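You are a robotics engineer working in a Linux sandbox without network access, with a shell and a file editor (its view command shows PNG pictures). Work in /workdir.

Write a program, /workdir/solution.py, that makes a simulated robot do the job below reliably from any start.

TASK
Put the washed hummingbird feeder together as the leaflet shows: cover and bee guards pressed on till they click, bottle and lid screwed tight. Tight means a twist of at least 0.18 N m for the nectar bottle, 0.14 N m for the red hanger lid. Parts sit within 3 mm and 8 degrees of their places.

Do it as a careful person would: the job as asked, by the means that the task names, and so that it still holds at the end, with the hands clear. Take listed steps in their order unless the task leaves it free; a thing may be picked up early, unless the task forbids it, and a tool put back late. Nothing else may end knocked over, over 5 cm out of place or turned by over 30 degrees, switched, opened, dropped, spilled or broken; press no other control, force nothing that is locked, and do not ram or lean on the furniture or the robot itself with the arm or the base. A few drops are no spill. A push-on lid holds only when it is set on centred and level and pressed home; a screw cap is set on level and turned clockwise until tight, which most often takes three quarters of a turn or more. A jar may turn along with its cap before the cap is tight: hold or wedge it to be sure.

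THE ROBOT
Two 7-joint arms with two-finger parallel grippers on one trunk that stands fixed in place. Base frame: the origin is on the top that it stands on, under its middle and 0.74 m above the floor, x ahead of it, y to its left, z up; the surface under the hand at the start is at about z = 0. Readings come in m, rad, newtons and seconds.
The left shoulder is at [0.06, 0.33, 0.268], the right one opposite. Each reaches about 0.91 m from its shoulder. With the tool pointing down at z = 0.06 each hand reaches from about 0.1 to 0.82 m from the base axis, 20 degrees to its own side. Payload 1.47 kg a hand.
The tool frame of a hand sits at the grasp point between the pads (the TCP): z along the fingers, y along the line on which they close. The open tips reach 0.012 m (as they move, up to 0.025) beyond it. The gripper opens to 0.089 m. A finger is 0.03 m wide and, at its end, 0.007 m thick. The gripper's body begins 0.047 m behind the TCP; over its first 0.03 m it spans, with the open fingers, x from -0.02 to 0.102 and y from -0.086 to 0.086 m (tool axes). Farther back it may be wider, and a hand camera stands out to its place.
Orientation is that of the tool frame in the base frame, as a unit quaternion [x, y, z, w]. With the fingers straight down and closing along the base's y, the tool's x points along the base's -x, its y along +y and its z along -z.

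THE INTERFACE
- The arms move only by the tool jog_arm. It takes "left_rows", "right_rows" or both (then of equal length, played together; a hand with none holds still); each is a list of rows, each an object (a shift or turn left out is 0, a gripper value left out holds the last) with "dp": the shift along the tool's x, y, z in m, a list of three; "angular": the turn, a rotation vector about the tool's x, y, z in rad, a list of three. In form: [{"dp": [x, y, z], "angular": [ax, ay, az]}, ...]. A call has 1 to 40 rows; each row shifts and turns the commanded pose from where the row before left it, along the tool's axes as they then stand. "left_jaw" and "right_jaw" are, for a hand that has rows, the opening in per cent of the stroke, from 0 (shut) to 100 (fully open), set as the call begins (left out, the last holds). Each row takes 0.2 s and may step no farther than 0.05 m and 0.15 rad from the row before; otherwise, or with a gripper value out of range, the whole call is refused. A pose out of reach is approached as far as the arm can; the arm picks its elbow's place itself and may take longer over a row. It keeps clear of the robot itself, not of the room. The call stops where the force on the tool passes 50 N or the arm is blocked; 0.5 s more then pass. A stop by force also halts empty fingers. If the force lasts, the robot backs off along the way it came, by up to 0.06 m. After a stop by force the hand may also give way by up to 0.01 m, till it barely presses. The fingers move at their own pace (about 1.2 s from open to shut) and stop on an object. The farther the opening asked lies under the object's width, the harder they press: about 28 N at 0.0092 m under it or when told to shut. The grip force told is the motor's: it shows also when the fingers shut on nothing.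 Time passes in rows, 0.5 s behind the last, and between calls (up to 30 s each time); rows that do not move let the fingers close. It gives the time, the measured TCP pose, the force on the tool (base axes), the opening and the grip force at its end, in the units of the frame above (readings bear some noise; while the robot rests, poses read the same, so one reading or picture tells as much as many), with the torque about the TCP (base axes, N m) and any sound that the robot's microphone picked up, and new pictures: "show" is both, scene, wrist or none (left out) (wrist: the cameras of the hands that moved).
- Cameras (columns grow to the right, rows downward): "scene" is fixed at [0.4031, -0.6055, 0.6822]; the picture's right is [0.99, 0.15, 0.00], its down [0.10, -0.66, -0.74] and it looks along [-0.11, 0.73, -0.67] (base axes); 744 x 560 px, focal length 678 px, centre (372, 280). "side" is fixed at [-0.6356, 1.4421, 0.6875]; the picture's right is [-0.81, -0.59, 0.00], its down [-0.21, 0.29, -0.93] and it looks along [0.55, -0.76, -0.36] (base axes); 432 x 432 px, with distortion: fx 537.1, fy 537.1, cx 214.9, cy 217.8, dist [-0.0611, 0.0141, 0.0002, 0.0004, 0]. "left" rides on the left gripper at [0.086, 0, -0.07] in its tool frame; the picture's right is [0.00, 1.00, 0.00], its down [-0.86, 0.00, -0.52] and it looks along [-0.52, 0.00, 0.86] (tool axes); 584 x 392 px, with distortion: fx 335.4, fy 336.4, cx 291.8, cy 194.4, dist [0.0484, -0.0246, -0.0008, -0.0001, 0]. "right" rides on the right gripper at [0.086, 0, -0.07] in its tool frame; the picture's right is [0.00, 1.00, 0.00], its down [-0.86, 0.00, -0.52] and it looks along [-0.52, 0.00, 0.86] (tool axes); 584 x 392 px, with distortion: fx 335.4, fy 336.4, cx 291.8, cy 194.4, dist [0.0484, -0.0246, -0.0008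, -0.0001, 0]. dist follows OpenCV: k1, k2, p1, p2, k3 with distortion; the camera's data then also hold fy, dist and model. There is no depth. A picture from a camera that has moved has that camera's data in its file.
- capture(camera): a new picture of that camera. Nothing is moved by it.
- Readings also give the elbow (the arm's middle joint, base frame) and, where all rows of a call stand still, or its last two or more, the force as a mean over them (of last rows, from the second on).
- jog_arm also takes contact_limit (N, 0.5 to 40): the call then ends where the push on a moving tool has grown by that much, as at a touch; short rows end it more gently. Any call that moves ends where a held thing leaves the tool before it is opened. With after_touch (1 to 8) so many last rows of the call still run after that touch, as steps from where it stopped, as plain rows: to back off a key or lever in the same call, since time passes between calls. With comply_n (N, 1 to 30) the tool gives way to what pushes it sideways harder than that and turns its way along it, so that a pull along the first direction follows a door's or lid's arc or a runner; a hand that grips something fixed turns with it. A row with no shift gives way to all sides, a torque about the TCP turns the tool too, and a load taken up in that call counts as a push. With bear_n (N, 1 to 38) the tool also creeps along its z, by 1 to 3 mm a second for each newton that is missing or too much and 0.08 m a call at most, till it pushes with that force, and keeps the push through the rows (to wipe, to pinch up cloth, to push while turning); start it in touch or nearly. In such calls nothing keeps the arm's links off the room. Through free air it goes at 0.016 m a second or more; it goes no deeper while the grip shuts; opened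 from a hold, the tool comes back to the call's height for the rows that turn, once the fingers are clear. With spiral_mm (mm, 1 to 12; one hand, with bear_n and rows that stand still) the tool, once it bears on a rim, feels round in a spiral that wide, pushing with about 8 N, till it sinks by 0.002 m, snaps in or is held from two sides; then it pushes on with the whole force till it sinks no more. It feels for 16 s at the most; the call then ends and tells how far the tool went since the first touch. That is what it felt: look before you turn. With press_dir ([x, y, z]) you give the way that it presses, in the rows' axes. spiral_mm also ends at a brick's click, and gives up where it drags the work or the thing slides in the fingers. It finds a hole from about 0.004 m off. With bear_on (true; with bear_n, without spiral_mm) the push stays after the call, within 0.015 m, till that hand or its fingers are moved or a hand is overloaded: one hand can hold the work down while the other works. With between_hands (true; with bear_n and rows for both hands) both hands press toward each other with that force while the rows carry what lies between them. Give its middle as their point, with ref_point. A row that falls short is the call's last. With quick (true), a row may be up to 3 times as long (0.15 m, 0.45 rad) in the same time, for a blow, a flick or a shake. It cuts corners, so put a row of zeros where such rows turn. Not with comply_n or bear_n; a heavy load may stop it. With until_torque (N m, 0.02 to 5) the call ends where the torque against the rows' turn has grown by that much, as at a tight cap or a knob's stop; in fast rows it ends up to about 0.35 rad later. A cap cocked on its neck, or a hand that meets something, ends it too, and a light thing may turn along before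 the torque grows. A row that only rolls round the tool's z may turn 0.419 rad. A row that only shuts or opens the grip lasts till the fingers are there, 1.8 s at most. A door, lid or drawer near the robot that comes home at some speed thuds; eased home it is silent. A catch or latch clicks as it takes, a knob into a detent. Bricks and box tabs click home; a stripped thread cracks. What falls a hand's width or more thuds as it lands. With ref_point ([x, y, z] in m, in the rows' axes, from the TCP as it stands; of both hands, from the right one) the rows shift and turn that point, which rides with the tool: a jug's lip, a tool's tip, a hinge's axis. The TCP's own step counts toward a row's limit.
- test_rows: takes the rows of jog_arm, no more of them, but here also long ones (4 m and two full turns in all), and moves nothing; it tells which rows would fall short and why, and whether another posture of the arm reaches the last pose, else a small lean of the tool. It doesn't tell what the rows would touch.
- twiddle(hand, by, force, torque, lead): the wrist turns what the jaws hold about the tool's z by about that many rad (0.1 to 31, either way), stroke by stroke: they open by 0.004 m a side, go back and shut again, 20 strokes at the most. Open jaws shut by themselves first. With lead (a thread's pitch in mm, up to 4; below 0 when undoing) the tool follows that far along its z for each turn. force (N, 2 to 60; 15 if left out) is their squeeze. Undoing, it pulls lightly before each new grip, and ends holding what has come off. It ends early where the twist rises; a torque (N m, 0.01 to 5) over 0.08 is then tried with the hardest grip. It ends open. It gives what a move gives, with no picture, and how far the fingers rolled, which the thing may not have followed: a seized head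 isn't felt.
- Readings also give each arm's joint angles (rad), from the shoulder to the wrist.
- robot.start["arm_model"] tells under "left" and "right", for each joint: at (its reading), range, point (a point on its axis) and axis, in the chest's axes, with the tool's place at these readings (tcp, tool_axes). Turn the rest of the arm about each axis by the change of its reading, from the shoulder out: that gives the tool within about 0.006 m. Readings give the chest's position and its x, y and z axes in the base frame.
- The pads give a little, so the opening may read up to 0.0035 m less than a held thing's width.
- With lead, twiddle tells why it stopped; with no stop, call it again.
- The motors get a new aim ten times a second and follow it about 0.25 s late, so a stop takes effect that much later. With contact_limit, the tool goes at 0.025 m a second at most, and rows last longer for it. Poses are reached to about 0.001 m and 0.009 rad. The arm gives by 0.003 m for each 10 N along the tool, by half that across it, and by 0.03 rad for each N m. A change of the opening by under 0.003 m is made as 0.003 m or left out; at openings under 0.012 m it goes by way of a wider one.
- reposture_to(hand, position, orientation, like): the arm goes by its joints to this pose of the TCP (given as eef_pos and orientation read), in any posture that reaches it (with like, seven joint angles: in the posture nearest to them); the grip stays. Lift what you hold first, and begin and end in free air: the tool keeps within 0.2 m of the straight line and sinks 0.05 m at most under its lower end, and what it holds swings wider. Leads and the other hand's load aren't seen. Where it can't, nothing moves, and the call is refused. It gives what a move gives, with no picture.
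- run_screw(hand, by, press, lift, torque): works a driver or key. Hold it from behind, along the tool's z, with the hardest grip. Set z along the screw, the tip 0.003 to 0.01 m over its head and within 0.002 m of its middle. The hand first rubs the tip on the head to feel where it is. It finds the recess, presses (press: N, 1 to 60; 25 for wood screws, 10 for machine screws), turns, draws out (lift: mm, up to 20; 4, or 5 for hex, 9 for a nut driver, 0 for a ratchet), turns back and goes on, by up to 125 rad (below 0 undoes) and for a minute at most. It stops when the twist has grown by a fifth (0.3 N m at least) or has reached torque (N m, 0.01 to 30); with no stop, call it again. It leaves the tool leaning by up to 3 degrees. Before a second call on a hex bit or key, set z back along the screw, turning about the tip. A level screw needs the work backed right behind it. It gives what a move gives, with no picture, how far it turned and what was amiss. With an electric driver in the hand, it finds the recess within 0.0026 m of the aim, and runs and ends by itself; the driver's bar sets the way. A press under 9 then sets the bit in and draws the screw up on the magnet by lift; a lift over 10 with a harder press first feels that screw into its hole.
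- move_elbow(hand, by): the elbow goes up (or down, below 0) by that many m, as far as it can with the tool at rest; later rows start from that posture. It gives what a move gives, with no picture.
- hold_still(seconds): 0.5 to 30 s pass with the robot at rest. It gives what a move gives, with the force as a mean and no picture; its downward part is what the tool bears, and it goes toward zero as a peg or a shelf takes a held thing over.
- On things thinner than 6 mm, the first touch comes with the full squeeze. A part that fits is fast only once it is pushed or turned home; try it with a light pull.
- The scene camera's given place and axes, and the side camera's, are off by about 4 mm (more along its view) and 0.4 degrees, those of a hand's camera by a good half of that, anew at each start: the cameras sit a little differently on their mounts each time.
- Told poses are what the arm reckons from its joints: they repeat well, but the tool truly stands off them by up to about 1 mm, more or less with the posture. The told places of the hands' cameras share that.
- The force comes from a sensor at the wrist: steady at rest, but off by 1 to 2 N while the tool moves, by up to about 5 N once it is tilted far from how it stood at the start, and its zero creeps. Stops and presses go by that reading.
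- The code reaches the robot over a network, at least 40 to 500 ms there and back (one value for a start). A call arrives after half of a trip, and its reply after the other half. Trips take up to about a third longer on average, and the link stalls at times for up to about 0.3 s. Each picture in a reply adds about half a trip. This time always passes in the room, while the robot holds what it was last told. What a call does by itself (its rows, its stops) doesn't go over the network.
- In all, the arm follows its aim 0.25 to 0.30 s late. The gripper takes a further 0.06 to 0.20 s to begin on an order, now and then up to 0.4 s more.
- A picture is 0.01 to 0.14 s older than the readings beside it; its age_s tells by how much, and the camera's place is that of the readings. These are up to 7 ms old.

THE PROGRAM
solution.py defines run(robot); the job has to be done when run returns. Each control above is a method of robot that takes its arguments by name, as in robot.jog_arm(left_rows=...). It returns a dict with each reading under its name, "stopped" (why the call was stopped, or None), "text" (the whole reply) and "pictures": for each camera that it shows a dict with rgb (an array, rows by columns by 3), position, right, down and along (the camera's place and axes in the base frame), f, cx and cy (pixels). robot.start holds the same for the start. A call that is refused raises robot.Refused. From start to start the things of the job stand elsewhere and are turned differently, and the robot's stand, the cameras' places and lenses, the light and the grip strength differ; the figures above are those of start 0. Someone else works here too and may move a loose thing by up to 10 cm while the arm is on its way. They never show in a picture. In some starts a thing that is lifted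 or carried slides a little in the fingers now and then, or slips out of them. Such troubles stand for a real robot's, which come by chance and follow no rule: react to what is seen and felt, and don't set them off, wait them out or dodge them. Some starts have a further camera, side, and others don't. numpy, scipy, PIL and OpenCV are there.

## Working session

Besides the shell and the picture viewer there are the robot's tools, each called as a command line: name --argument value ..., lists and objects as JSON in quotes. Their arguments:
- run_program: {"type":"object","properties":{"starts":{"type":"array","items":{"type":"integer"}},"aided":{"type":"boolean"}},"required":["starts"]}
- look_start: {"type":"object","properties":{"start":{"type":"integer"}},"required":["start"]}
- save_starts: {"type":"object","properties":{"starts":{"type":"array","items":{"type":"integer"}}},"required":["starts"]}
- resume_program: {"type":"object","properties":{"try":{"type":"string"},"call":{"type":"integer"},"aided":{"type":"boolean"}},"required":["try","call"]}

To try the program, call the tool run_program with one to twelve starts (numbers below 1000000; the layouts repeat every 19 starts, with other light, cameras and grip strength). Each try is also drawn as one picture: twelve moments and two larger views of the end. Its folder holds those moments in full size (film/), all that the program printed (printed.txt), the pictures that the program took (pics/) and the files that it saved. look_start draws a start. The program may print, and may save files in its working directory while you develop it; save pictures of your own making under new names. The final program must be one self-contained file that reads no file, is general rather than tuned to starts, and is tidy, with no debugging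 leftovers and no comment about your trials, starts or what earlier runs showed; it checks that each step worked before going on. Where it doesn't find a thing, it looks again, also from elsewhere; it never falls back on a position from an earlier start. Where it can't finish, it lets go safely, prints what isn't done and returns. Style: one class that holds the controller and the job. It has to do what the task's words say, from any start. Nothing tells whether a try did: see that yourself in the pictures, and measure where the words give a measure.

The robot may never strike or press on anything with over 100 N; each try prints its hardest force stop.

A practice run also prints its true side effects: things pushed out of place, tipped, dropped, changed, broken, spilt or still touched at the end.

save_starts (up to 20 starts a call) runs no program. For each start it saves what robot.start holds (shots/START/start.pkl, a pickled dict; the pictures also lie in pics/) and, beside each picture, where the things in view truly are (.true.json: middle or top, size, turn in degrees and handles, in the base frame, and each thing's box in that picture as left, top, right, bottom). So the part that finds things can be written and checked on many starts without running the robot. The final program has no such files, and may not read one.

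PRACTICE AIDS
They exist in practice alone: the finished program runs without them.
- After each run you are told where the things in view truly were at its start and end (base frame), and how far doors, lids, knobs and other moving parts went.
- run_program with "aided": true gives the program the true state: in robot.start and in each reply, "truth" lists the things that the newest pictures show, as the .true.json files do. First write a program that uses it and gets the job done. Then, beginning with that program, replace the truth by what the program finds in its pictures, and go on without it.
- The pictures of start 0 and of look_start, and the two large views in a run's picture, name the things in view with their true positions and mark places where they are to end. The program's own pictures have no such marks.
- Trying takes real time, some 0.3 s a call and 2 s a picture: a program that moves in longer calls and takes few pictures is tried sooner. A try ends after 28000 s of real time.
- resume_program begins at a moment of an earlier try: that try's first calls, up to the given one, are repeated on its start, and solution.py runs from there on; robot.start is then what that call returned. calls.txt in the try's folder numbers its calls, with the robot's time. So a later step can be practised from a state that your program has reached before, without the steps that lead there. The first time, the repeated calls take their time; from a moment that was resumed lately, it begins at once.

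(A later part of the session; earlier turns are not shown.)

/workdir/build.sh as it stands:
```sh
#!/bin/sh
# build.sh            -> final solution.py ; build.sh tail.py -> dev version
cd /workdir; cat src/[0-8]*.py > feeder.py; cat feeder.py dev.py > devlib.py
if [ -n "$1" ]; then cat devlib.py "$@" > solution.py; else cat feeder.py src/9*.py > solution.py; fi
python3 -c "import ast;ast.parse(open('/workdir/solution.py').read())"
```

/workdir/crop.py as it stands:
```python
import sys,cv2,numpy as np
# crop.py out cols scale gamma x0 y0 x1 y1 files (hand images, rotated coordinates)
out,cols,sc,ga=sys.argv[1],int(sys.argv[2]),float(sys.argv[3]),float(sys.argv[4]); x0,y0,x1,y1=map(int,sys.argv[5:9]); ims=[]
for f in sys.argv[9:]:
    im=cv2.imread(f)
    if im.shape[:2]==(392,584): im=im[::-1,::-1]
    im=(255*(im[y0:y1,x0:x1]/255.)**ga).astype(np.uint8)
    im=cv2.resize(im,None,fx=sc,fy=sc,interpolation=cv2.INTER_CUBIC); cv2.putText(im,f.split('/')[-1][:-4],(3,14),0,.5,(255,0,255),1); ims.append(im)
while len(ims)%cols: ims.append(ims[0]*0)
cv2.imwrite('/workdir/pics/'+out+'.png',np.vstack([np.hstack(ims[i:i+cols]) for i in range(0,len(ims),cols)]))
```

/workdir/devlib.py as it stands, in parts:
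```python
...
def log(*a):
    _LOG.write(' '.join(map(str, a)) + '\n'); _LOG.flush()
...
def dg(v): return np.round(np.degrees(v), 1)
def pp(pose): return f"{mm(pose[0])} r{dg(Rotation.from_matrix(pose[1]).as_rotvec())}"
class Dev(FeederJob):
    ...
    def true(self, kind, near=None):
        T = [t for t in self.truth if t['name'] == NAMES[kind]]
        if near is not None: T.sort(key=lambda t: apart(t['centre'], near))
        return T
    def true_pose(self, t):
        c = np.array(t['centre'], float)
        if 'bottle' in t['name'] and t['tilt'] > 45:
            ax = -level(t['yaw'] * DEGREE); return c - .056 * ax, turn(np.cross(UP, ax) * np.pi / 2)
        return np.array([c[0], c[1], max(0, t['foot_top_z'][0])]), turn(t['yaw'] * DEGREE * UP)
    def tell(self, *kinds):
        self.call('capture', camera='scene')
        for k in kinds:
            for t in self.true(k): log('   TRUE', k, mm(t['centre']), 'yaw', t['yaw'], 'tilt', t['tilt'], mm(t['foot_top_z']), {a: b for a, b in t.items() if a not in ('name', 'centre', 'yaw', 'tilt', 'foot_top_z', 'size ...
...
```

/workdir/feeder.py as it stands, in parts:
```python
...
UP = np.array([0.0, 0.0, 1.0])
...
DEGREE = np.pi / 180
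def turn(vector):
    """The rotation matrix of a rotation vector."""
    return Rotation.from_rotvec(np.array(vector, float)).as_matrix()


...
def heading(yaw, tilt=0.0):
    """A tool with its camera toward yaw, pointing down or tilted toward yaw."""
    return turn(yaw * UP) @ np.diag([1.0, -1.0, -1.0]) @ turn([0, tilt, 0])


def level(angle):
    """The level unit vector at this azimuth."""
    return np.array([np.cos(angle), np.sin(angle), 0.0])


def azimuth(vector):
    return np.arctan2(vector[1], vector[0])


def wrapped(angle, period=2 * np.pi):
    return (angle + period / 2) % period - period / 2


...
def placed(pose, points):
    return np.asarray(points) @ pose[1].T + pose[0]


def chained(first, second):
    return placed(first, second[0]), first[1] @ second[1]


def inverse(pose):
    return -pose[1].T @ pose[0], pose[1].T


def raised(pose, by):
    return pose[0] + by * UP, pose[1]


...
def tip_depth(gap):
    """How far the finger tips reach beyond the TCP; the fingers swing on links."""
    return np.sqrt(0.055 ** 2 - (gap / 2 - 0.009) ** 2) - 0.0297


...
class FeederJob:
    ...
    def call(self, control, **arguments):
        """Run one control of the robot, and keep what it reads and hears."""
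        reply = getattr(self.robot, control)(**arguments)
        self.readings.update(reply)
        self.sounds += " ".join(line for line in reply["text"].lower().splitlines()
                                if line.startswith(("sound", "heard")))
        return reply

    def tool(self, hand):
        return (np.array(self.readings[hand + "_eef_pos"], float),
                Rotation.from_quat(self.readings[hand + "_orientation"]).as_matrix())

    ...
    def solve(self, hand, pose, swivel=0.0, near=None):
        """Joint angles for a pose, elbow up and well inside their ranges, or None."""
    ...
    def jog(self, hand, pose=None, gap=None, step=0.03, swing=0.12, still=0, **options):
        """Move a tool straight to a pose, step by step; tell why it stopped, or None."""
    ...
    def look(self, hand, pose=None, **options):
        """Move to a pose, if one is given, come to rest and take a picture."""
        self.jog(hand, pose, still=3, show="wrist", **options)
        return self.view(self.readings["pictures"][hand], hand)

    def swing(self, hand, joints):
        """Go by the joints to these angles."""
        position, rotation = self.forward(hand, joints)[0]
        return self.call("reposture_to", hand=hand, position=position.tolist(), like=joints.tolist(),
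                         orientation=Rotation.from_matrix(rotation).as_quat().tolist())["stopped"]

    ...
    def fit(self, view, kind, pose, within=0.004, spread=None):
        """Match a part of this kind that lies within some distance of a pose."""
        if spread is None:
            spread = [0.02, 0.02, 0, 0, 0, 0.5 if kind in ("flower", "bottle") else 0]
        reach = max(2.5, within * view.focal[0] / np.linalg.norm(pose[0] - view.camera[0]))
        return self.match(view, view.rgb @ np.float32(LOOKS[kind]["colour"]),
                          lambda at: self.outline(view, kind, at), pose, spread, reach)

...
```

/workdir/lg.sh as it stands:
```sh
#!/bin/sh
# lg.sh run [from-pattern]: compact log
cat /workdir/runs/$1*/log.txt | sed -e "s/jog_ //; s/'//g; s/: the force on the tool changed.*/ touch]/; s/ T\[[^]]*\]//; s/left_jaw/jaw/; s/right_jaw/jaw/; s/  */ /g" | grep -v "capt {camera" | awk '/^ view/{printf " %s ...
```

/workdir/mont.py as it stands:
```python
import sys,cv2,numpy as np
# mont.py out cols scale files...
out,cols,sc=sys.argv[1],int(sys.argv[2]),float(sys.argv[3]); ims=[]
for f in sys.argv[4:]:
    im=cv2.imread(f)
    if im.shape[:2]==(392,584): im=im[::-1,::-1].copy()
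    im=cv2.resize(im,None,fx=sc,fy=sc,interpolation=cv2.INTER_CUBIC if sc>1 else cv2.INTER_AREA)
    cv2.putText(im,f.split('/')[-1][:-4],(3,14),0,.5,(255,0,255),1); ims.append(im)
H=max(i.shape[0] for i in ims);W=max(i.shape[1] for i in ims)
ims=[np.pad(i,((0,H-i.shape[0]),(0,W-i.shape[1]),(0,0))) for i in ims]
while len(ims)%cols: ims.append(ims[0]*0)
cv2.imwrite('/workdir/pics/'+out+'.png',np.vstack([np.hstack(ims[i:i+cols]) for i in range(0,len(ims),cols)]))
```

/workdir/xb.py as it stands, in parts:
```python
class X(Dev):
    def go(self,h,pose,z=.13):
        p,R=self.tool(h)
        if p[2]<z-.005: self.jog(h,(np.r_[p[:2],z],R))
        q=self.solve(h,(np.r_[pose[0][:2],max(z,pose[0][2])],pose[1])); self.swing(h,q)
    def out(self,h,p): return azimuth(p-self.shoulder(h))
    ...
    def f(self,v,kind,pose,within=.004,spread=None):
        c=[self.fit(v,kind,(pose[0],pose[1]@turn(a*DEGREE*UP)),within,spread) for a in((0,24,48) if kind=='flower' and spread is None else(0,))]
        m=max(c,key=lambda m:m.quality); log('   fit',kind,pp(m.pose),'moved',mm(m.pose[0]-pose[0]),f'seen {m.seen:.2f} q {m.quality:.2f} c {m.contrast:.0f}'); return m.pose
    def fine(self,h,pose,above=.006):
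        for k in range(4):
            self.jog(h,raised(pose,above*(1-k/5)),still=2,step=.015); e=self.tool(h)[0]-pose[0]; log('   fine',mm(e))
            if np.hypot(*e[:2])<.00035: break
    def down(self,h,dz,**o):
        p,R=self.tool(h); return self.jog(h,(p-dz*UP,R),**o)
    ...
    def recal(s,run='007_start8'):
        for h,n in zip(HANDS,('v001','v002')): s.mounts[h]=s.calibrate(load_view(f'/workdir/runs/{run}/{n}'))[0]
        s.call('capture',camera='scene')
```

```bash
cd /workdir && ./lg.sh 010 | awk '/^---/{printf "\n%s",$0;n=0;next}{n++} n>=3&&n<=6{print $0}' | sed 's/yaw-6[0-9] z\[[^]]*\]//' | cut -c1-150; python3 crop.py m 5 1.7 0.5 210 80 380 230 runs/010_start8/v0{02,03,04,05,06,07,08,09,10,11,12,13,14,15,16}.png
```

```text
--- tip 0.003 gap 05 t242 {jaw: 0.0} l [297.1 -95.8 30.3]  F[-0.1, 0.5, 4.4] gap0.0/22.7 
6 t244 l [297.2 -95.8 30.2]  F[-0.1, 0.4, 4.4] gap0.0/21.5 
7 t245 l [296.8 -93.9 50.1]  F[-0.1, 0.1, -0.4] gap0.0/23.3 [stopped in row 3 (left hand): the held thing left the tool; the commanded pose is now the
 TRUE seal [296. -94. 3.] yaw 38.0 tilt 0 [0. 6.] 

--- tip 0.002 gap 014 t253 {jaw: 0.0} l [295.5 -94.7 27.6]  F[-0.4, -0.2, 1.3] gap15.2/28.3 
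15 t254 l [295.6 -94.6 27.6]  F[-0.2, -0.4, 1.6] gap15.2/27.7 
16 t256 l [296. -94. 76.9]  F[0.0, 0.0, -0.1] gap15.2/28.2  v003
 TRUE seal [296. -94. 52.] yaw 43.0 tilt 1 [49. 55.] 

--- tip 0.001 gap 024 t266 {jaw: 0.0} l [295.5 -93.8 25.8]  F[-0.1, -0.1, 0.9] gap15.2/28.5 
25 t268 l [295.5 -93.8 25.8]  F[0.0, -0.2, 0.8] gap15.2/28.2 
26 t270 l [296.4 -94.1 76.2]  F[0.0, -0.1, -0.4] gap15.2/28.1  v004
 TRUE seal [296. -94. 54.] yaw 44.0 tilt 0 [51. 57.] 

--- tip 0.003 gap 0.0134 t280 {jaw: 11.25} l [294.9 -94.6 31. ]  F[-0.2, 0.5, 5.6] gap10.6/0.1 
35 t281 l [294.9 -94.6 31. ]  F[-0.3, 0.5, 5.7] gap10.6/0.0 
36 t284 l [294.2 -93.3 75.6]  F[0.1, 0.1, -0.4] gap10.6/0.1  v005
 TRUE seal [294. -94. 3.] yaw 45.0 tilt 0 [0. 6.] 

--- tip 0.002 gap 0.0143 t292 {jaw: 11.25} l [294.2 -93.7 27.1]  F[-0.6, 0.8, 2.4] gap15.5/21.1 
44 t293 l [294.2 -93.7 27.1]  F[-0.5, 0.8, 2.4] gap15.5/20.4 
45 t296 l [293.8 -94.2 77. ]  F[0.0, -0.1, -0.4] gap15.5/20.2  v006
 TRUE seal [294. -94. 53.] yaw 44.0 tilt 0 [49. 56.] 

--- tip 0.001 gap 0.0153 t306 {jaw: 11.25} l [294.3 -93.8 26.5]  F[-0.3, 0.8, 2.5] gap15.5/21.1 
54 t307 l [294.3 -93.8 26.5]  F[-0.3, 0.8, 2.5] gap15.5/21.4 
55 t310 l [293.9 -93.9 75.6]  F[-0.1, 0.1, -0.4] gap15.5/20.9  v007
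 TRUE seal [294. -94. 52.] yaw 44.0 tilt 0 [49. 55.] 

--- tip 0.002 gap 0.01663 t320 {jaw: 18.0} l [294. -93.3 28.1]  F[-0.6, 0.9, 2.7] gap18.5/7.4 
64 t321 l [294. -93.3 28.1]  F[-0.5, 0.9, 2.6] gap18.5/7.1 
65 t324 l [293.2 -94.3 75.7]  F[-0.1, 0.0, -0.2] gap18.5/7.6  v008
 TRUE seal [294. -95. 50.] yaw 44.0 tilt 1 [47. 54.] 

--- tip 0.001 gap 0.01673 t333 {jaw: 18.0} l [294.8 -94. 27.2]  F[-0.6, 0.8, 2.3] gap18.5/7.6 
74 t335 l [294.8 -94. 27.2]  F[-0.5, 0.7, 2.3] gap18.5/7.9 
75 t337 l [294.9 -95.2 74.4]  F[-0.2, 0.1, -0.5] gap18.5/7.1  v009
 TRUE seal [295. -96. 50.] yaw 44.0 tilt 0 [47. 53.] 

--- tip 0.002 gap 0.02283 t347 {jaw: 24.75} l [295.6 -95.6 27.3]  F[-0.3, 0.1, -0.3] gap22.8/3.0 
84 t349 l [295.7 -95.6 27.3]  F[-0.3, 0.2, -0.2] gap22.8/2.7 
85 t351 l [295.4 -96.3 77.1]  F[0.0, -0.1, -0.5] gap22.8/2.2  v010
 TRUE seal [296. -96. 53.] yaw 44.0 tilt 1 [49. 56.] 

--- tip 0.001 gap 0.02293 t360 {jaw: 24.75} l [295.8 -96.9 27. ]  F[-0.5, 0.0, 1.8] gap22.8/3.0 
94 t362 l [295.8 -96.9 27. ]  F[-0.2, -0.6, 2.1] gap22.8/2.1 
95 t364 l [295.7 -97. 75.6]  F[0.1, 0.0, -0.4] gap22.8/2.8  v011
 TRUE seal [296. -97. 51.] yaw 44.0 tilt 0 [48. 55.] 

--- tip 0.001 gap 0.025103 t374 {jaw: 28.12} l [295.4 -97. 25.7]  F[0.0, -0.1, -0.3] gap25.7/1.9 
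104 t375 l [295.5 -97. 25.7]  F[0.0, -0.1, -0.3] gap25.7/1.0 
105 t377 l [295.4 -97. 76.2]  F[-0.2, 0.0, -0.5] gap24.4/0.0  v012
 TRUE seal [294. -98. 3.] yaw 45.0 tilt 0 [0. 6.] 

--- tip 0.0025 gap 0112 t385 {jaw: 0.0} l [294.5 -97.6 28.1]  F[-0.4, -0.2, 1.0] gap15.2/28.3 
113 t386 l [294.5 -97.6 28.1]  F[-0.1, -0.3, 1.0] gap15.2/27.6 
114 t389 l [294.3 -97.4 76.7]  F[-0.2, -0.1, -0.4] gap15.2/28.1  v013
 TRUE seal [295. -98. 52.] yaw 44.0 tilt 0 [48. 55.] 

--- tip 0.0015 gap 0122 t398 {jaw: 0.0} l [295.3 -97.8 26.9]  F[0.0, 0.1, 0.0] gap15.2/27.7 
123 t400 l [295.2 -97.9 26.9]  F[-0.1, 0.0, -0.1] gap15.2/28.2 
124 t402 l [294.9 -97.8 76.5]  F[-0.2, -0.2, -0.5] gap15.2/27.6  v014
 TRUE seal [295. -97. 53.] yaw 44.0 tilt 1 [50. 56.] 

--- tip 0.002 gap 0.016132 t413 {jaw: 18.0} l [293.3 -98. 28. ]  F[-0.3, 0.6, 2.1] gap17.5/8.2 
133 t414 l [293.3 -98. 28. ]  F[-0.1, 0.2, 2.4] gap17.5/8.5 
134 t417 l [293.5 -97.9 76.7]  F[-0.1, -0.1, -0.2] gap17.5/8.6  v015
 TRUE seal [294. -98. 52.] yaw 44.0 tilt 0 [49. 55.] 

--- tip 0.002 gap 0.022142 t426 {jaw: 24.75} l [295.6 -97.9 27.5]  F[0.2, 0.0, 0.6] gap22.4/2.3 
143 t428 l [295.6 -97.9 27.5]  F[0.4, -0.1, 0.7] gap22.4/3.0 
144 t430 l [294.3 -97.7 77. ]  F[0.0, 0.0, -0.4] gap22.4/2.4  v016
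 TRUE seal [294. -98. 53.] yaw 44.0 tilt 0 [50. 56.] 
```

View /workdir/pics/m.png

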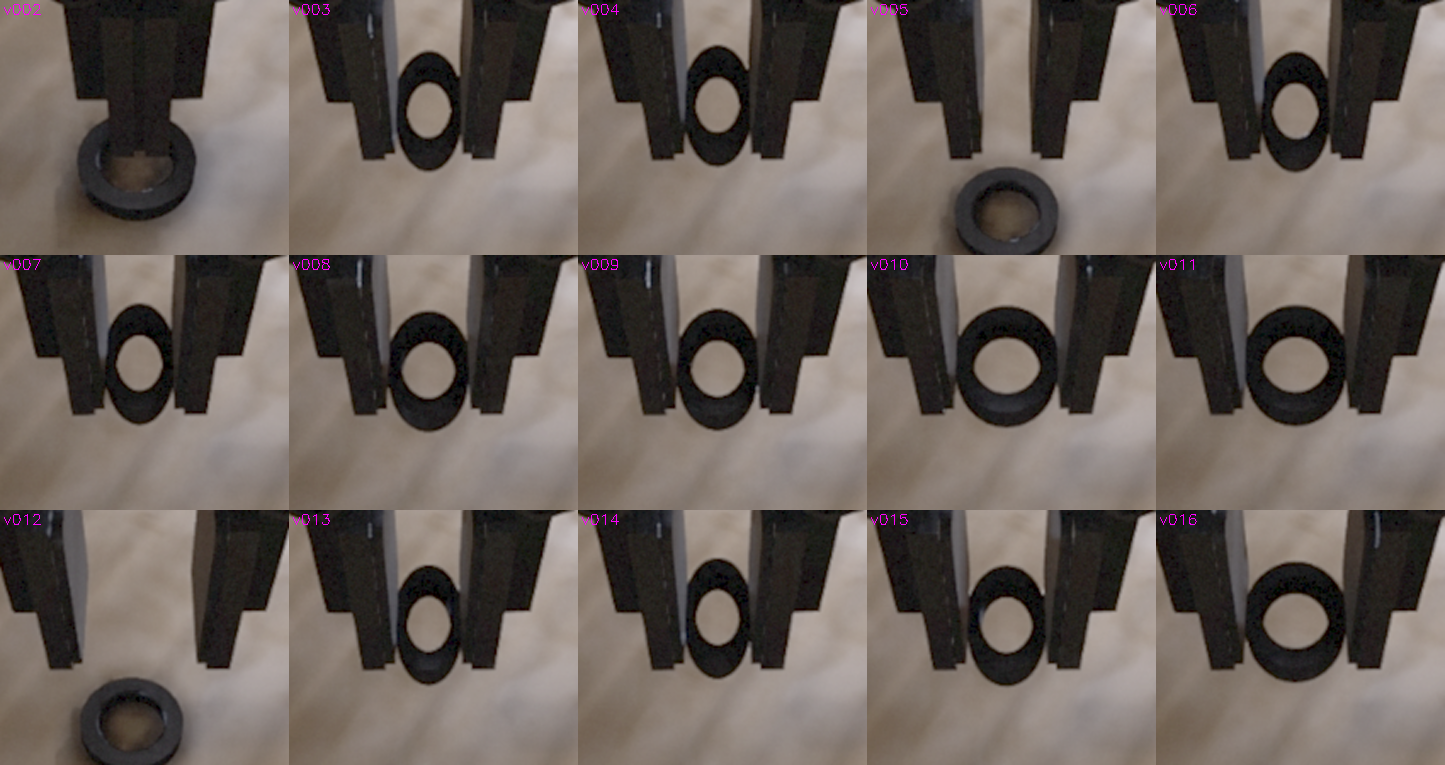

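```bash
cd /workdir
cat > x4.py <<'E'
def run(robot):
    j=X(robot); j.recal(); h='left'
    cover=(np.array([.3626,.2510,.022]),turn(-163.8*DEGREE*UP))
    seal=j.true_pose(j.true('seal')[0]); R=j.tool(h)[1]; v=j.look(h,(seal[0]+.07*UP,R),gap=.045); seal=j.f(v,'seal',seal)
    g=(seal[0]+(.0015+tip_depth(.021))*UP,R); j.jog(h,g,step=.007,still=2); j.jog(h,gap=0); v=j.look(h); rel=chained(inverse(v.tool),seal); rel[0][1]=0
    j.look(h,raised(g,.06),step=.01); j.tell('seal')
    yaw=j.out(h,cover[0]); yaw+=wrapped(azimuth(cover[1][:,0])+np.pi/4-yaw,np.pi/2); R=heading(yaw)
    tgt=(cover[0]+.0285*UP-R@rel[0],R); j.go(h,tgt); v=j.look(h,raised(tgt,.03)); cover=j.f(v,'cover',cover); tgt=(cover[0]+.0285*UP-R@rel[0],R)
    j.fine(h,tgt); j.look(h); j.down(h,.015,step=.002,contact_limit=2); log('   part at',pp(chained(j.tool(h),rel))); j.look(h); j.tell('seal'); j.look(h,gap=.036); v=j.look(h,raised(j.tool(h),.05)); j.tell('seal','cover'); cover=j.f(v,'cover',cover)
    j.go('left',(np.array([.3,.45,.3]),heading(0.4)))
    log('=== BOTTLE'); h='right'
    c=np.array(j.true('bottle')[0]['centre'])
    R=heading(j.out(h,c)); j.go(h,(c+.13*UP,R)); v=j.look(h)
    b=max((j.fit(v,'bottle',(c+.056*level(a),turn(np.cross(UP,-level(a))*np.pi/2)),.008) for a in np.arange(0,360,15)*DEGREE),key=lambda m:m.quality).pose; b=j.f(v,'bottle',b); a=-b[1][:,2]; log('neck toward',dg(azimuth(a)))
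    R=heading(azimuth(a),45*DEGREE); g=(placed(b,[0,0,.08])-.008*R[:,2],R); pre=(g[0]-.05*R[:,2]+.02*UP,R)
    for sw in (0,.4,-.4,.8,-.8):
        q=j.solve(h,g,sw); log(sw,q)
        if q is not None: break
    j.swing(h,j.solve(h,raised(pre,.06),near=q)); v=j.look(h,pre); b=j.f(v,'bottle',b); R=heading(azimuth(-b[1][:,2]),45*DEGREE)
    g=(placed(b,[0,0,.08])-.008*R[:,2],R); j.look(h,g,step=.01); j.jog(h,gap=0); v=j.look(h); b=j.f(v,'bottle',b); rel=chained(inverse(v.tool),b); log('rel',pp(rel))
    v=j.look(h,raised(g,.12),step=.02); j.f(v,'bottle',chained(v.tool,rel),spread=[.003]*3+[.05]*3); j.tell('bottle')
    R=heading(-150*DEGREE,-45*DEGREE); R=turn(np.cross((R@rel[1])[:,2],UP))@R; t=(cover[0]+.0285*UP-R@rel[0],R)
    j.swing(h,j.solve(h,raised(t,.08))); v=j.look(h); j.tell('bottle'); v=j.look(h,raised(t,.02)); j.f(v,'cover',cover); j.f(v,'bottle',chained(v.tool,rel),spread=[.003]*3+[.05]*3); j.tell('bottle')
    j.fine(h,t); j.look(h); log('   part at',pp(chained(j.tool(h),rel)));j.tell('bottle','cover')
    j.down(h,.02,step=.002,contact_limit=3); j.look(h); log('   part at',pp(chained(j.tool(h),rel)));j.tell('bottle','cover','seal')
E
./build.sh xb.py x4.py
```

```text
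(no output)
```

resume_program --try "runs/007_start8" --call 137 --aided true

```text
start 8: the program ran to its end; ended at 306 s after 44 calls; force stops 0; side effects: hf bottle is still touched; picture: runs/011_start8/film.png
truly, at the start (base frame, m): nectar basin middle [0.36, 0.25, 0.015], turned -90.0 degrees; green perch ring middle [0.199, 0.485, 0.006], turned -100.0 degrees; white feeder flower middle [0.416, 0.361, 0.006], turned 168.0 degrees; white feeder flower middle [0.449, 0.552, 0.006], turned 27.0 degrees; white feeder flower middle [0.252, 0.289, 0.006], turned -174.0 degrees; white feeder flower middle [0.402, 0.473, 0.006], turned -70.0 degrees; black seal ring middle [0.297, -0.094, 0.003], turned 36.0 degrees; red basin cover middle [0.316, 0.09, 0.016], turned -119.0 degrees; yellow bee guard middle [0.473, 0.303, 0.007], turned -84.0 degrees; yellow bee guard middle [0.522, 0.034, 0.007], turned 37.0 degrees; yellow bee guard middle [0.131, 0.091, 0.007], turned 93.0 degrees; yellow bee guard middle [0.496, 0.249, 0.007], turned 145.0 degrees; nectar bottle middle [0.404, -0.112, 0.028], turned 168.0 degrees; red hanger lid middle [0.144, -0.022, 0.018], turned -30.0 degrees; leaflet middle [0.692, 0.203, 0.133], turned -92.0 degrees
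truly, at the end (base frame, m): nectar basin middle [0.363, 0.251, 0.015], turned -90.0 degrees; green perch ring middle [0.364, 0.25, 0.011], turned -180.0 degrees; white feeder flower middle [0.323, 0.239, 0.04], turned -157.0 degrees; white feeder flower middle [0.449, 0.552, 0.006], turned 27.0 degrees; white feeder flower middle [0.252, 0.289, 0.006], turned -174.0 degrees; white feeder flower middle [0.375, 0.211, 0.04], turned 178.0 degrees; black seal ring middle [0.364, 0.251, 0.037], turned 72.0 degrees; red basin cover middle [0.363, 0.251, 0.038], turned -119.0 degrees; yellow bee guard middle [0.324, 0.239, 0.053], turned -64.0 degrees; yellow bee guard middle [0.522, 0.034, 0.007], turned 37.0 degrees; yellow bee guard middle [0.131, 0.091, 0.007], turned 93.0 degrees; yellow bee guard middle [0.375, 0.211, 0.053], turned 81.0 degrees; nectar bottle middle [0.363, 0.25, 0.102], turned -151.0 degrees; red hanger lid middle [0.144, -0.022, 0.018], turned -30.0 degrees; leaflet middle [0.692, 0.203, 0.133], turned -92.0 degrees
```

```bash
cd /workdir && ./lg.sh 011; python3 mont.py m 3 0.85 runs/011_start8/v0{04,06,07,08,12,15,16,17}.png
```

```text
2 t237 {jaw: 50.62} l [296.7 -93.7 70.6] yaw-61 z[ 0. -0.] F[0.0, 0.0, -0.2] gap44.9/0.1  v001
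 fit seal [297.2 -94.7 0. ] r[ 0. 0. 36.] moved [ 0.2 -0.7 0. ] seen 1.00 q 0.59 c 9
3 t240 l [297.6 -95.3 26.6] yaw-61 z[ 0. -0.] F[-0.1, 0.0, 0.0] gap44.9/0.1 
4 t242 {jaw: 0.0} l [298.1 -95.2 27.3] yaw-61 z[ 0. -0.] F[0.3, 0.1, 1.9] gap15.5/28.5 
5 t243 l [298. -95.2 27.3] yaw-61 z[ 0. -0.] F[0.6, -0.3, 2.2] gap15.5/27.9  v002
6 t246 l [296.5 -95.6 85.9] yaw-61 z[ 0. -0.] F[0.0, 0.1, -0.3] gap15.5/27.7  v003
 TRUE seal [296. -94. 62.] yaw 40.0 tilt 1 [58. 65.] 
8 t248 l [296.3 -96. 130.1] yaw-61 z[ 0. -0.] F[0.2, 0.2, -0.6] gap15.5/27.9 
9 t251 repo l [363.7 250. 130. ] yaw-29 z[-0.1 -0.1] F[0.0, 0.0, -0.2] gap15.5/27.5 q[ 0.26 -0.39 -0. 2.72 -0. 0.8 -0.24] 
10 t252 l [363. 250.2 107.7] yaw-29 z[0.1 0.1] F[0.2, 0.0, -0.1] gap15.5/28.1  v004
 fit cover [363.4 250.6 22. ] r[ -0. -0. -163.8] moved [ 0.8 -0.4 0. ] seen 0.81 q 0.93 c 33
11 t254 l [364.4 250.7 83.8] yaw-29 z[0.1 0.1] F[0.0, 0.0, -0.3] gap15.5/27.9 
 fine [0.3 0.5 6. ]
12 t256 l [363.5 250.5 82.7] yaw-29 z[-0.2 -0.3] F[-0.1, 0.0, -0.3] gap15.5/28.2 
 fine [-0.6 0.3 4.9]
13 t257 l [364.2 250.3 81.5] yaw-29 z[0.1 0.1] F[0.1, 0.0, -0.2] gap15.5/28.0 
 fine [0.1 0.1 3.7]
14 t259 l [364.2 250.3 81.5] yaw-29 z[0.1 0.1] F[0.1, 0.0, -0.2] gap15.5/27.6  v005
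15 t261 {contact_limit: 2} l [364.3 250.4 75.6] yaw-29 z[0.1 0.1] F[-0.2, 0.0, 0.5] gap15.5/28.3 ["stopped in row 5 (left hand) touch]
 part at [363.6 250.8 48.3] r[-0.1 -0.2 68. ]
16 t262 l [364.4 250.4 75.6] yaw-29 z[0.1 0.1] F[-0.2, -0.1, 0.2] gap15.5/27.9  v006
 TRUE seal [363. 251. 51.] yaw 72.0 tilt 1 [48. 54.] 
18 t264 {jaw: 40.49} l [364.4 250.4 75.5] yaw-29 z[0.1 0.1] F[0.0, 0.0, -0.1] gap35.6/0.0  v007
19 t266 l [364.3 250.4 125.5] yaw-29 z[ 0.2 -0.1] F[0.1, 0.1, -0.2] gap35.6/0.0  v008
 TRUE seal [363. 252. 37.] yaw 72.0 tilt 0 [34. 40.] 
 TRUE cover [362. 251. 38.] yaw -119.0 tilt 0 [22. 53.] 
 fit cover [363.5 250.6 22. ] r[ -0. -0. -163.8] moved [ 0.1 -0.1 0. ] seen 0.86 q 0.99 c 34
21 t268 repo l [299.9 450.2 300.2] yaw23 z[-0.1 -0.2] F[-0.2, -0.2, -0.4] gap35.6/0.1 q[-0.46 -0.74 -0. 2.45 0. 1.42 -0.07] 
=== BOTTLE
22 t270 repo r [ 403.8 -111.6 158.1] yaw32 z[0. 0.] F[0.3, 0.1, -0.1] gap88.8/0.1 q[ 0.53 -0.12 0.04 2.38 0.01 0.87 -0.01] 
23 t272 r [ 404. -112.1 158.2] yaw32 z[0.1 0.1] F[0.3, 0.0, -0.2] gap88.8/0.1  v009
 fit bottle [362.2 -74.4 28. ] r[ 42.6 80. -20.5] moved [0.1 0.1 0. ] seen 1.00 q 0.91 c 13
neck toward 138.9
0 [ 0.1989 0.5221 0. 2.0249 0.6406 1.2188 -2.6484]
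24 t276 repo r [ 453.8 -154.6 149.7] yaw-221 z[-30.6 26.6] F[0.3, -0.6, -1.8] gap88.8/0.1 q[ 0.11 0.36 0.01 1.89 0.55 1.49 -2.52] 
25 t278 r [ 452.7 -153.3 88.2] yaw-221 z[-30.7 26.5] F[0.3, -0.6, -1.7] gap88.8/0.1  v010
 fit bottle [361.5 -75. 28. ] r[ 42.5 80. -20.4] moved [-0.8 -0.6 0. ] seen 1.00 q 0.83 c 16
26 t281 r [ 426.8 -130.8 33.9] yaw-221 z[-30.5 26.6] F[0.3, -0.5, -1.7] gap88.8/0.1  v011
27 t283 {jaw: 0.0} r [ 426.8 -130.9 33.9] yaw-221 z[-30.6 26.5] F[0.2, -0.7, -1.5] gap56.1/27.1 
28 t285 r [ 426.8 -130.9 33.9] yaw-221 z[-30.5 26.7] F[0.3, -0.7, -1.5] gap56.1/27.1  v012
 fit bottle [361.8 -74.8 28. ] r[ 42.2 80.2 -20. ] moved [0.3 0.2 0. ] seen 0.44 q 0.80 c 16
rel [56.5 -0.4 64.9] r[ -17.7 -134. 6.6]
29 t287 r [ 425.8 -131.4 153.8] yaw-221 z[-30.5 26.7] F[0.4, -0.5, -2.7] gap56.1/27.1  v013
 fit bottle [361.2 -75.7 148.8] r[ 42.1 80.6 -20.1] moved [ 0.4 -0.4 1. ] seen 0.43 q 0.90 c 14
 TRUE bottle [ 403. -112. 148.] yaw 55.0 tilt 90 [119. 176.] 
31 t291 repo r [358.2 247.5 215.7] yaw-150 z[34.9 20.5] F[-0.2, -0.8, -1.2] gap56.1/27.4 q[ 1.12 0.31 0.04 1.9 -1.1 0.5 -1.62] 
32 t292 r [358.6 247.1 215.9] yaw-150 z[34.8 20.6] F[-0.2, -0.8, -1.2] gap56.1/27.3  v014
 TRUE bottle [364. 250. 186.] yaw -150.0 tilt 0 [130. 242.] 
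34 t294 r [358.4 247.2 156.8] yaw-150 z[34.8 20.6] F[-0.3, -0.7, -1.0] gap56.1/27.6  v015
 fit cover [361.4 250.7 22. ] r[ -0. -0. -163.8] moved [-2.1 0.1 0. ] seen 0.33 q 0.67 c 25
 fit bottle [362.1 250. 71.7] r[ 0.1 1. 44.9] moved [-1.3 -0.4 0.8] seen 0.43 q 0.71 c 26
 TRUE bottle [363. 250. 127.] yaw -150.0 tilt 0 [ 71. 183.] 
36 t296 r [359. 247.9 142.4] yaw-150 z[35. 20.3] F[-0.2, -0.6, -0.9] gap56.1/27.3 
 fine [0.4 0.6 6. ]
37 t297 r [358.2 246.8 140.8] yaw-150 z[35. 20.9] F[-0.4, -0.7, -1.1] gap56.1/27.3 
 fine [-0.4 -0.5 4.4]
38 t299 r [358.6 247.9 140.4] yaw-150 z[34.6 20.8] F[-0.2, -0.6, -1.0] gap56.1/27.5 
 fine [0. 0.6 4. ]
39 t300 r [358.6 246.7 139.1] yaw-150 z[35.1 20.2] F[-0.1, -0.6, -1.2] gap56.1/27.0 
 fine [ 0. -0.6 2.7]
40 t301 r [358.6 246.7 138.8] yaw-150 z[35.1 20.2] F[-0.2, -0.7, -1.2] gap56.1/26.8  v016
 part at [363.7 249.7 52.9] r[-0.2 0. 44.4]
 TRUE bottle [363. 250. 109.] yaw -151.0 tilt 0 [ 53. 165.] 
 TRUE cover [362. 251. 38.] yaw -119.0 tilt 0 [22. 53.] 
42 t304 {contact_limit: 3} r [358. 247.4 132.3] yaw-150 z[35.1 20.2] F[-0.6, -0.1, -0.1] gap56.1/28.0 ["stopped in row 6 (right hand) touch]
43 t305 r [358.1 247.3 132.3] yaw-150 z[35.1 20.2] F[-0.6, -0.3, -0.5] gap56.1/26.8  v017
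 part at [363.2 250.3 46.4] r[-0.2 0. 44.4]
 TRUE bottle [363. 250. 102.] yaw -151.0 tilt 0 [ 46. 159.] 
 TRUE cover [363. 251. 38.] yaw -119.0 tilt 0 [22. 54.] 
 TRUE seal [364. 251. 37.] yaw 72.0 tilt 0 [34. 41.] 
```

View /workdir/pics/m.png

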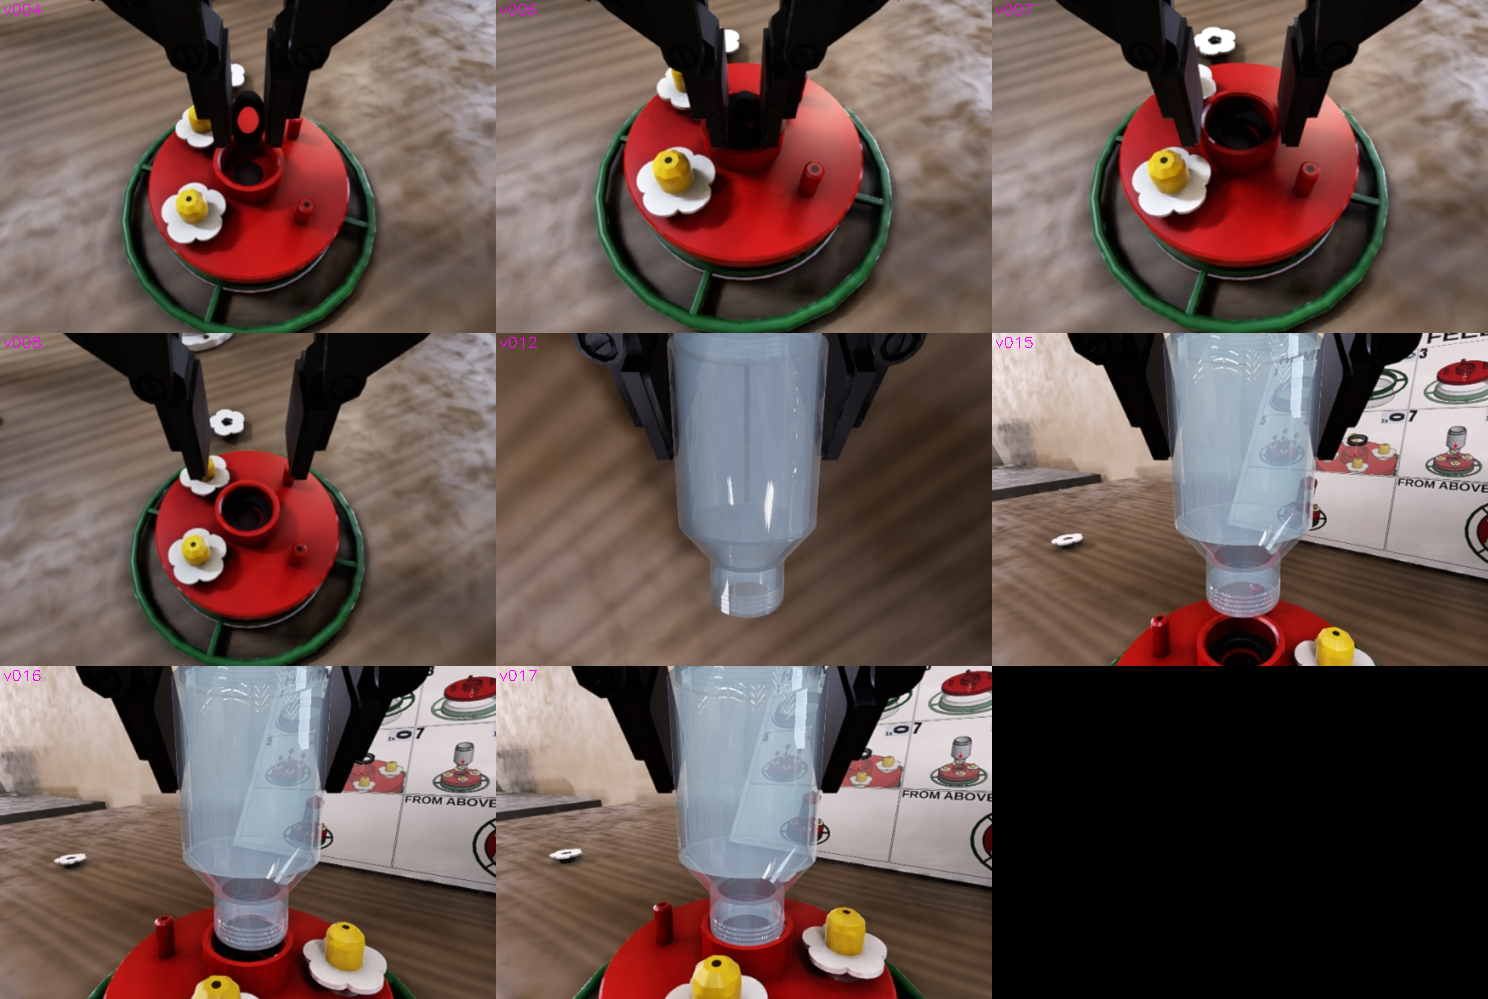

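```bash
cd /workdir
cat > x5.py <<'E'
def run(robot):
    j=X(robot); j.recal(); h='right'
    p,R=j.tool(h); j.down(h,.004,step=.001,contact_limit=6); j.tell('bottle','cover')
    j.look(h,gap=.08); j.tell('bottle'); j.look(h,(p-.06*R[:,2]+.01*UP,R)); j.tell('bottle'); j.jog(h,raised(j.tool(h),.06))
    j.swing(h,j.solve(h,(np.array([.3,-.3,.3]),heading(0))))
    h='left'; c=np.array([.3632,.2505,0]); yaw=j.out(h,c)+1.6; R=heading(yaw)
    j.swing(h,j.solve(h,(c+.25*UP,R))); v=j.look(h,gap=.085); b=j.f(v,'bottle',(c+.046*UP,np.eye(3)),spread=[.01,.01,0,.02,.02,0]); j.f(v,'cover',(c+.022*UP,np.eye(3)))
    v=j.look(h,(c+.19*UP,R)); b=j.f(v,'bottle',(c+.046*UP,np.eye(3)),spread=[.01,.01,0,.02,.02,0]); j.f(v,'cover',(c+.022*UP,np.eye(3)))
    j.jog(h,(c+.14*UP,R),step=.01,still=2); j.jog(h,gap=0); j.look(h); j.tell('bottle','cover')
    for k in range(8):
        r=j.call('jog_arm',left_rows=[dict(angular=[0,0,.1])]*5,bear_n=8,until_torque=.25); j.tell('bottle','cover')
        if r['stopped']: break
    j.look(h)
E
./build.sh xb.py x5.py; tail -3 runs/011_start8/calls.txt
```

```text
179 303.8 s jog_arm
180 305.1 s jog_arm
181 305.4 s capture
```

resume_program --try "runs/011_start8" --call 181 --aided true

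```text
start 8: the program ran to its end; ended at 349 s after 33 calls; force stops 0; side effects: hf bottle is still touched; picture: runs/012_start8/film.png
truly, at the start (base frame, m): nectar basin middle [0.36, 0.25, 0.015], turned -90.0 degrees; green perch ring middle [0.199, 0.485, 0.006], turned -100.0 degrees; white feeder flower middle [0.416, 0.361, 0.006], turned 168.0 degrees; white feeder flower middle [0.449, 0.552, 0.006], turned 27.0 degrees; white feeder flower middle [0.252, 0.289, 0.006], turned -174.0 degrees; white feeder flower middle [0.402, 0.473, 0.006], turned -70.0 degrees; black seal ring middle [0.297, -0.094, 0.003], turned 36.0 degrees; red basin cover middle [0.316, 0.09, 0.016], turned -119.0 degrees; yellow bee guard middle [0.473, 0.303, 0.007], turned -84.0 degrees; yellow bee guard middle [0.522, 0.034, 0.007], turned 37.0 degrees; yellow bee guard middle [0.131, 0.091, 0.007], turned 93.0 degrees; yellow bee guard middle [0.496, 0.249, 0.007], turned 145.0 degrees; nectar bottle middle [0.404, -0.112, 0.028], turned 168.0 degrees; red hanger lid middle [0.144, -0.022, 0.018], turned -30.0 degrees; leaflet middle [0.692, 0.203, 0.133], turned -92.0 degrees
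truly, at the end (base frame, m): nectar basin middle [0.365, 0.25, 0.015], turned -91.0 degrees; green perch ring middle [0.365, 0.249, 0.01], turned 179.0 degrees; white feeder flower middle [0.325, 0.24, 0.04], turned -158.0 degrees; white feeder flower middle [0.449, 0.552, 0.006], turned 27.0 degrees; white feeder flower middle [0.252, 0.289, 0.006], turned -174.0 degrees; white feeder flower middle [0.376, 0.211, 0.04], turned 177.0 degrees; black seal ring middle [0.366, 0.251, 0.037], turned 71.0 degrees; red basin cover middle [0.365, 0.25, 0.038], turned -120.0 degrees; yellow bee guard middle [0.325, 0.24, 0.053], turned -65.0 degrees; yellow bee guard middle [0.522, 0.034, 0.007], turned 37.0 degrees; yellow bee guard middle [0.131, 0.091, 0.007], turned 93.0 degrees; yellow bee guard middle [0.376, 0.211, 0.053], turned 80.0 degrees; nectar bottle middle [0.365, 0.25, 0.101], turned -20.0 degrees; red hanger lid middle [0.144, -0.022, 0.018], turned -30.0 degrees; leaflet middle [0.692, 0.203, 0.133], turned -92.0 degrees
```

```bash
cd /workdir && sed -i 's| s/ T\\\[\[^]\]\*\\\]//;||' lg.sh && cat lg.sh && W=330 ./lg.sh 012; python3 mont.py m 3 0.85 runs/012_start8/v0*.png
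```

```text
#!/bin/sh
# lg.sh run [from-pattern]: compact log
cat /workdir/runs/$1*/log.txt | sed -e "s/jog_ //; s/'//g; s/: the force on the tool changed.*/ touch]/; s/left_jaw/jaw/; s/right_jaw/jaw/; s/  */ /g" | grep -v "capt {camera" | awk '/^ view/{printf " %s",$2;next}{printf "\n%s",$0}' | cut -c1-${W:-230}

2 t308 {contact_limit: 6} r [358.3 247.8 132.2] yaw-150 z[35.2 20.1] F[-0.4, -0.2, 0.3] T[0.03, -0.14, 0.06] gap56.1/27.0 ["stopped in row 5 (right hand) touch]
 TRUE bottle [363. 250. 102.] yaw -151.0 tilt 0 [ 46. 158.] 
 TRUE cover [363. 251. 38.] yaw -119.0 tilt 0 [22. 54.] 
4 t310 {jaw: 89.99} r [359. 246.9 132. ] yaw-150 z[35.2 20.1] F[-0.1, -0.8, -0.2] T[0.1, -0.03, 0.05] gap79.9/0.1  v001
 TRUE bottle [363. 250. 102.] yaw -151.0 tilt 0 [ 46. 158.] 
6 t313 r [321.2 226.3 184.9] yaw-150 z[34.9 20. ] F[-0.2, -0.5, -0.3] T[0.08, -0.04, 0.02] gap79.9/0.0  v002
 TRUE bottle [363. 250. 102.] yaw -151.0 tilt 0 [ 46. 158.] 
8 t315 r [321. 225.3 245.2] yaw-150 z[34.9 20. ] F[-0.2, -0.7, -0.3] T[0.1, -0.03, 0.04] gap79.9/0.0 
9 t318 repo r [ 299.8 -300.3 300.3] yaw-0 z[0.2 0.2] F[0.4, -0.4, -0.3] T[0.04, 0.06, -0.01] gap80.5/0.0 q[ 0.13 -0.84 -0. 2.51 0. 1.47 0.13] 
10 t320 repo l [362.8 250.3 249.8] yaw77 z[0. 0.3] F[0.1, 0.0, -0.3] T[0.0, 0.0, -0.01] gap35.6/0.0 q[ 0.23 -0.56 0.03 2.49 0.01 1.22 1.59] 
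11 t322 {jaw: 95.61} l [362.8 250.6 249.8] yaw77 z[0.1 0.2] F[0.1, 0.0, -0.4] T[0.01, 0.01, -0.01] gap84.8/0.1  v003
 fit bottle [363.9 252. 46. ] r[ 0.2 -0.1 0. ] moved [0.7 1.5 0. ] seen 1.00 q 0.97 c 23
 fit cover [363.6 252.3 22. ] r[0. 0. 0.] moved [0.4 1.8 0. ] seen 1.00 q 0.86 c 34
12 t324 l [363.1 249.9 189.8] yaw77 z[-0.2 -0.1] F[0.0, -0.1, -0.3] T[0.03, -0.01, -0.01] gap84.8/0.0  v004
 fit bottle [363.5 251.4 46. ] r[-0.1 -0. -0. ] moved [0.3 0.9 0. ] seen 1.00 q 0.94 c 21
 fit cover [363.3 252.1 22. ] r[0. 0. 0.] moved [0.1 1.6 0. ] seen 1.00 q 0.81 c 35
13 t327 l [363. 250.8 140.1] yaw77 z[-0.1 -0.2] F[-0.1, -0.1, -0.2] T[0.03, -0.02, -0.01] gap84.8/0.0 
14 t329 {jaw: 0.0} l [363.2 250.7 140.4] yaw77 z[-0.1 -0.2] F[-0.2, -0.1, 0.3] T[0.02, -0.01, -0.01] gap56.1/27.6 
15 t330 l [363.2 250.7 140.4] yaw77 z[-0.1 -0.2] F[-0.3, -0.1, 0.1] T[0.04, -0.03, -0.01] gap56.1/27.2  v005
 TRUE bottle [363. 251. 102.] yaw -151.0 tilt 0 [ 46. 158.] 
 TRUE cover [363. 251. 38.] yaw -119.0 tilt 0 [22. 53.] 
17 t333 {bear_n: 8, until_torque: 0.25} l [364.6 250.2 140.2] yaw48 z[-0. 0.1] F[-0.5, 1.9, 7.7] T[0.06, 0.16, 0.01] gap56.1/27.7 
 TRUE bottle [364. 250. 102.] yaw -179.0 tilt 0 [ 46. 158.] 
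 TRUE cover [364. 250. 38.] yaw -119.0 tilt 0 [22. 53.] 
19 t335 {bear_n: 8, until_torque: 0.25} l [364.7 249.9 140.1] yaw20 z[0.2 0.2] F[-0.8, 1.2, 7.5] T[0.05, 0.14, 0.01] gap56.1/27.7 
 TRUE bottle [364. 250. 102.] yaw 152.0 tilt 0 [ 46. 158.] 
 TRUE cover [364. 250. 38.] yaw -120.0 tilt 0 [22. 53.] 
21 t337 {bear_n: 8, until_torque: 0.25} l [364.5 249.8 139.9] yaw-9 z[0.4 0.1] F[0.6, 0.5, 6.6] T[0.03, 0.04, 0.02] gap56.1/27.2 
 TRUE bottle [364. 250. 102.] yaw 123.0 tilt 0 [ 46. 158.] 
 TRUE cover [364. 250. 38.] yaw -120.0 tilt 0 [22. 53.] 
23 t339 {bear_n: 8, until_torque: 0.25} l [364.8 250. 139.7] yaw-38 z[ 0.4 -0.3] F[-0.6, -2.1, 6.7] T[-0.15, 0.02, 0.0] gap56.1/27.5 
 TRUE bottle [364. 250. 102.] yaw 95.0 tilt 0 [ 46. 158.] 
 TRUE cover [364. 250. 38.] yaw -120.0 tilt 0 [22. 53.] 
25 t341 {bear_n: 8, until_torque: 0.25} l [364.8 249.8 139.3] yaw-66 z[ 0.2 -0.1] F[-2.2, 1.8, 9.9] T[0.0, 0.02, 0.01] gap56.1/26.9 
 TRUE bottle [365. 250. 101.] yaw 66.0 tilt 0 [ 45. 157.] 
 TRUE cover [365. 250. 38.] yaw -120.0 tilt 0 [22. 53.] 
27 t343 {bear_n: 8, until_torque: 0.25} l [364.7 250. 139.2] yaw-95 z[ 0.1 -0.3] F[-2.0, -0.5, 7.7] T[0.04, 0.17, 0.01] gap56.1/27.5 
 TRUE bottle [365. 250. 101.] yaw 37.0 tilt 0 [ 45. 157.] 
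 TRUE cover [365. 250. 38.] yaw -120.0 tilt 0 [22. 53.] 
29 t345 {bear_n: 8, until_torque: 0.25} l [364.7 250. 139. ] yaw-124 z[ 0. -0.3] F[-1.5, 1.5, 10.3] T[0.11, 0.15, 0.02] gap56.1/26.9 
 TRUE bottle [365. 250. 101.] yaw 9.0 tilt 0 [ 45. 157.] 
 TRUE cover [365. 250. 38.] yaw -120.0 tilt 0 [22. 53.] 
31 t347 {bear_n: 8, until_torque: 0.25} l [364.6 250.2 138.9] yaw-152 z[ 0.2 -0.2] F[-0.7, -1.1, 7.4] T[0.03, 0.08, 0.02] gap56.1/28.0 
 TRUE bottle [365. 250. 101.] yaw -20.0 tilt 0 [ 45. 157.] 
 TRUE cover [365. 250. 38.] yaw -120.0 tilt 0 [22. 53.] 
33 t349 l [364.6 250.2 138.9] yaw-152 z[ 0.2 -0.2] F[-0.6, -0.9, 7.5] T[0.04, 0.08, 0.01] gap56.1/28.1  v006
```

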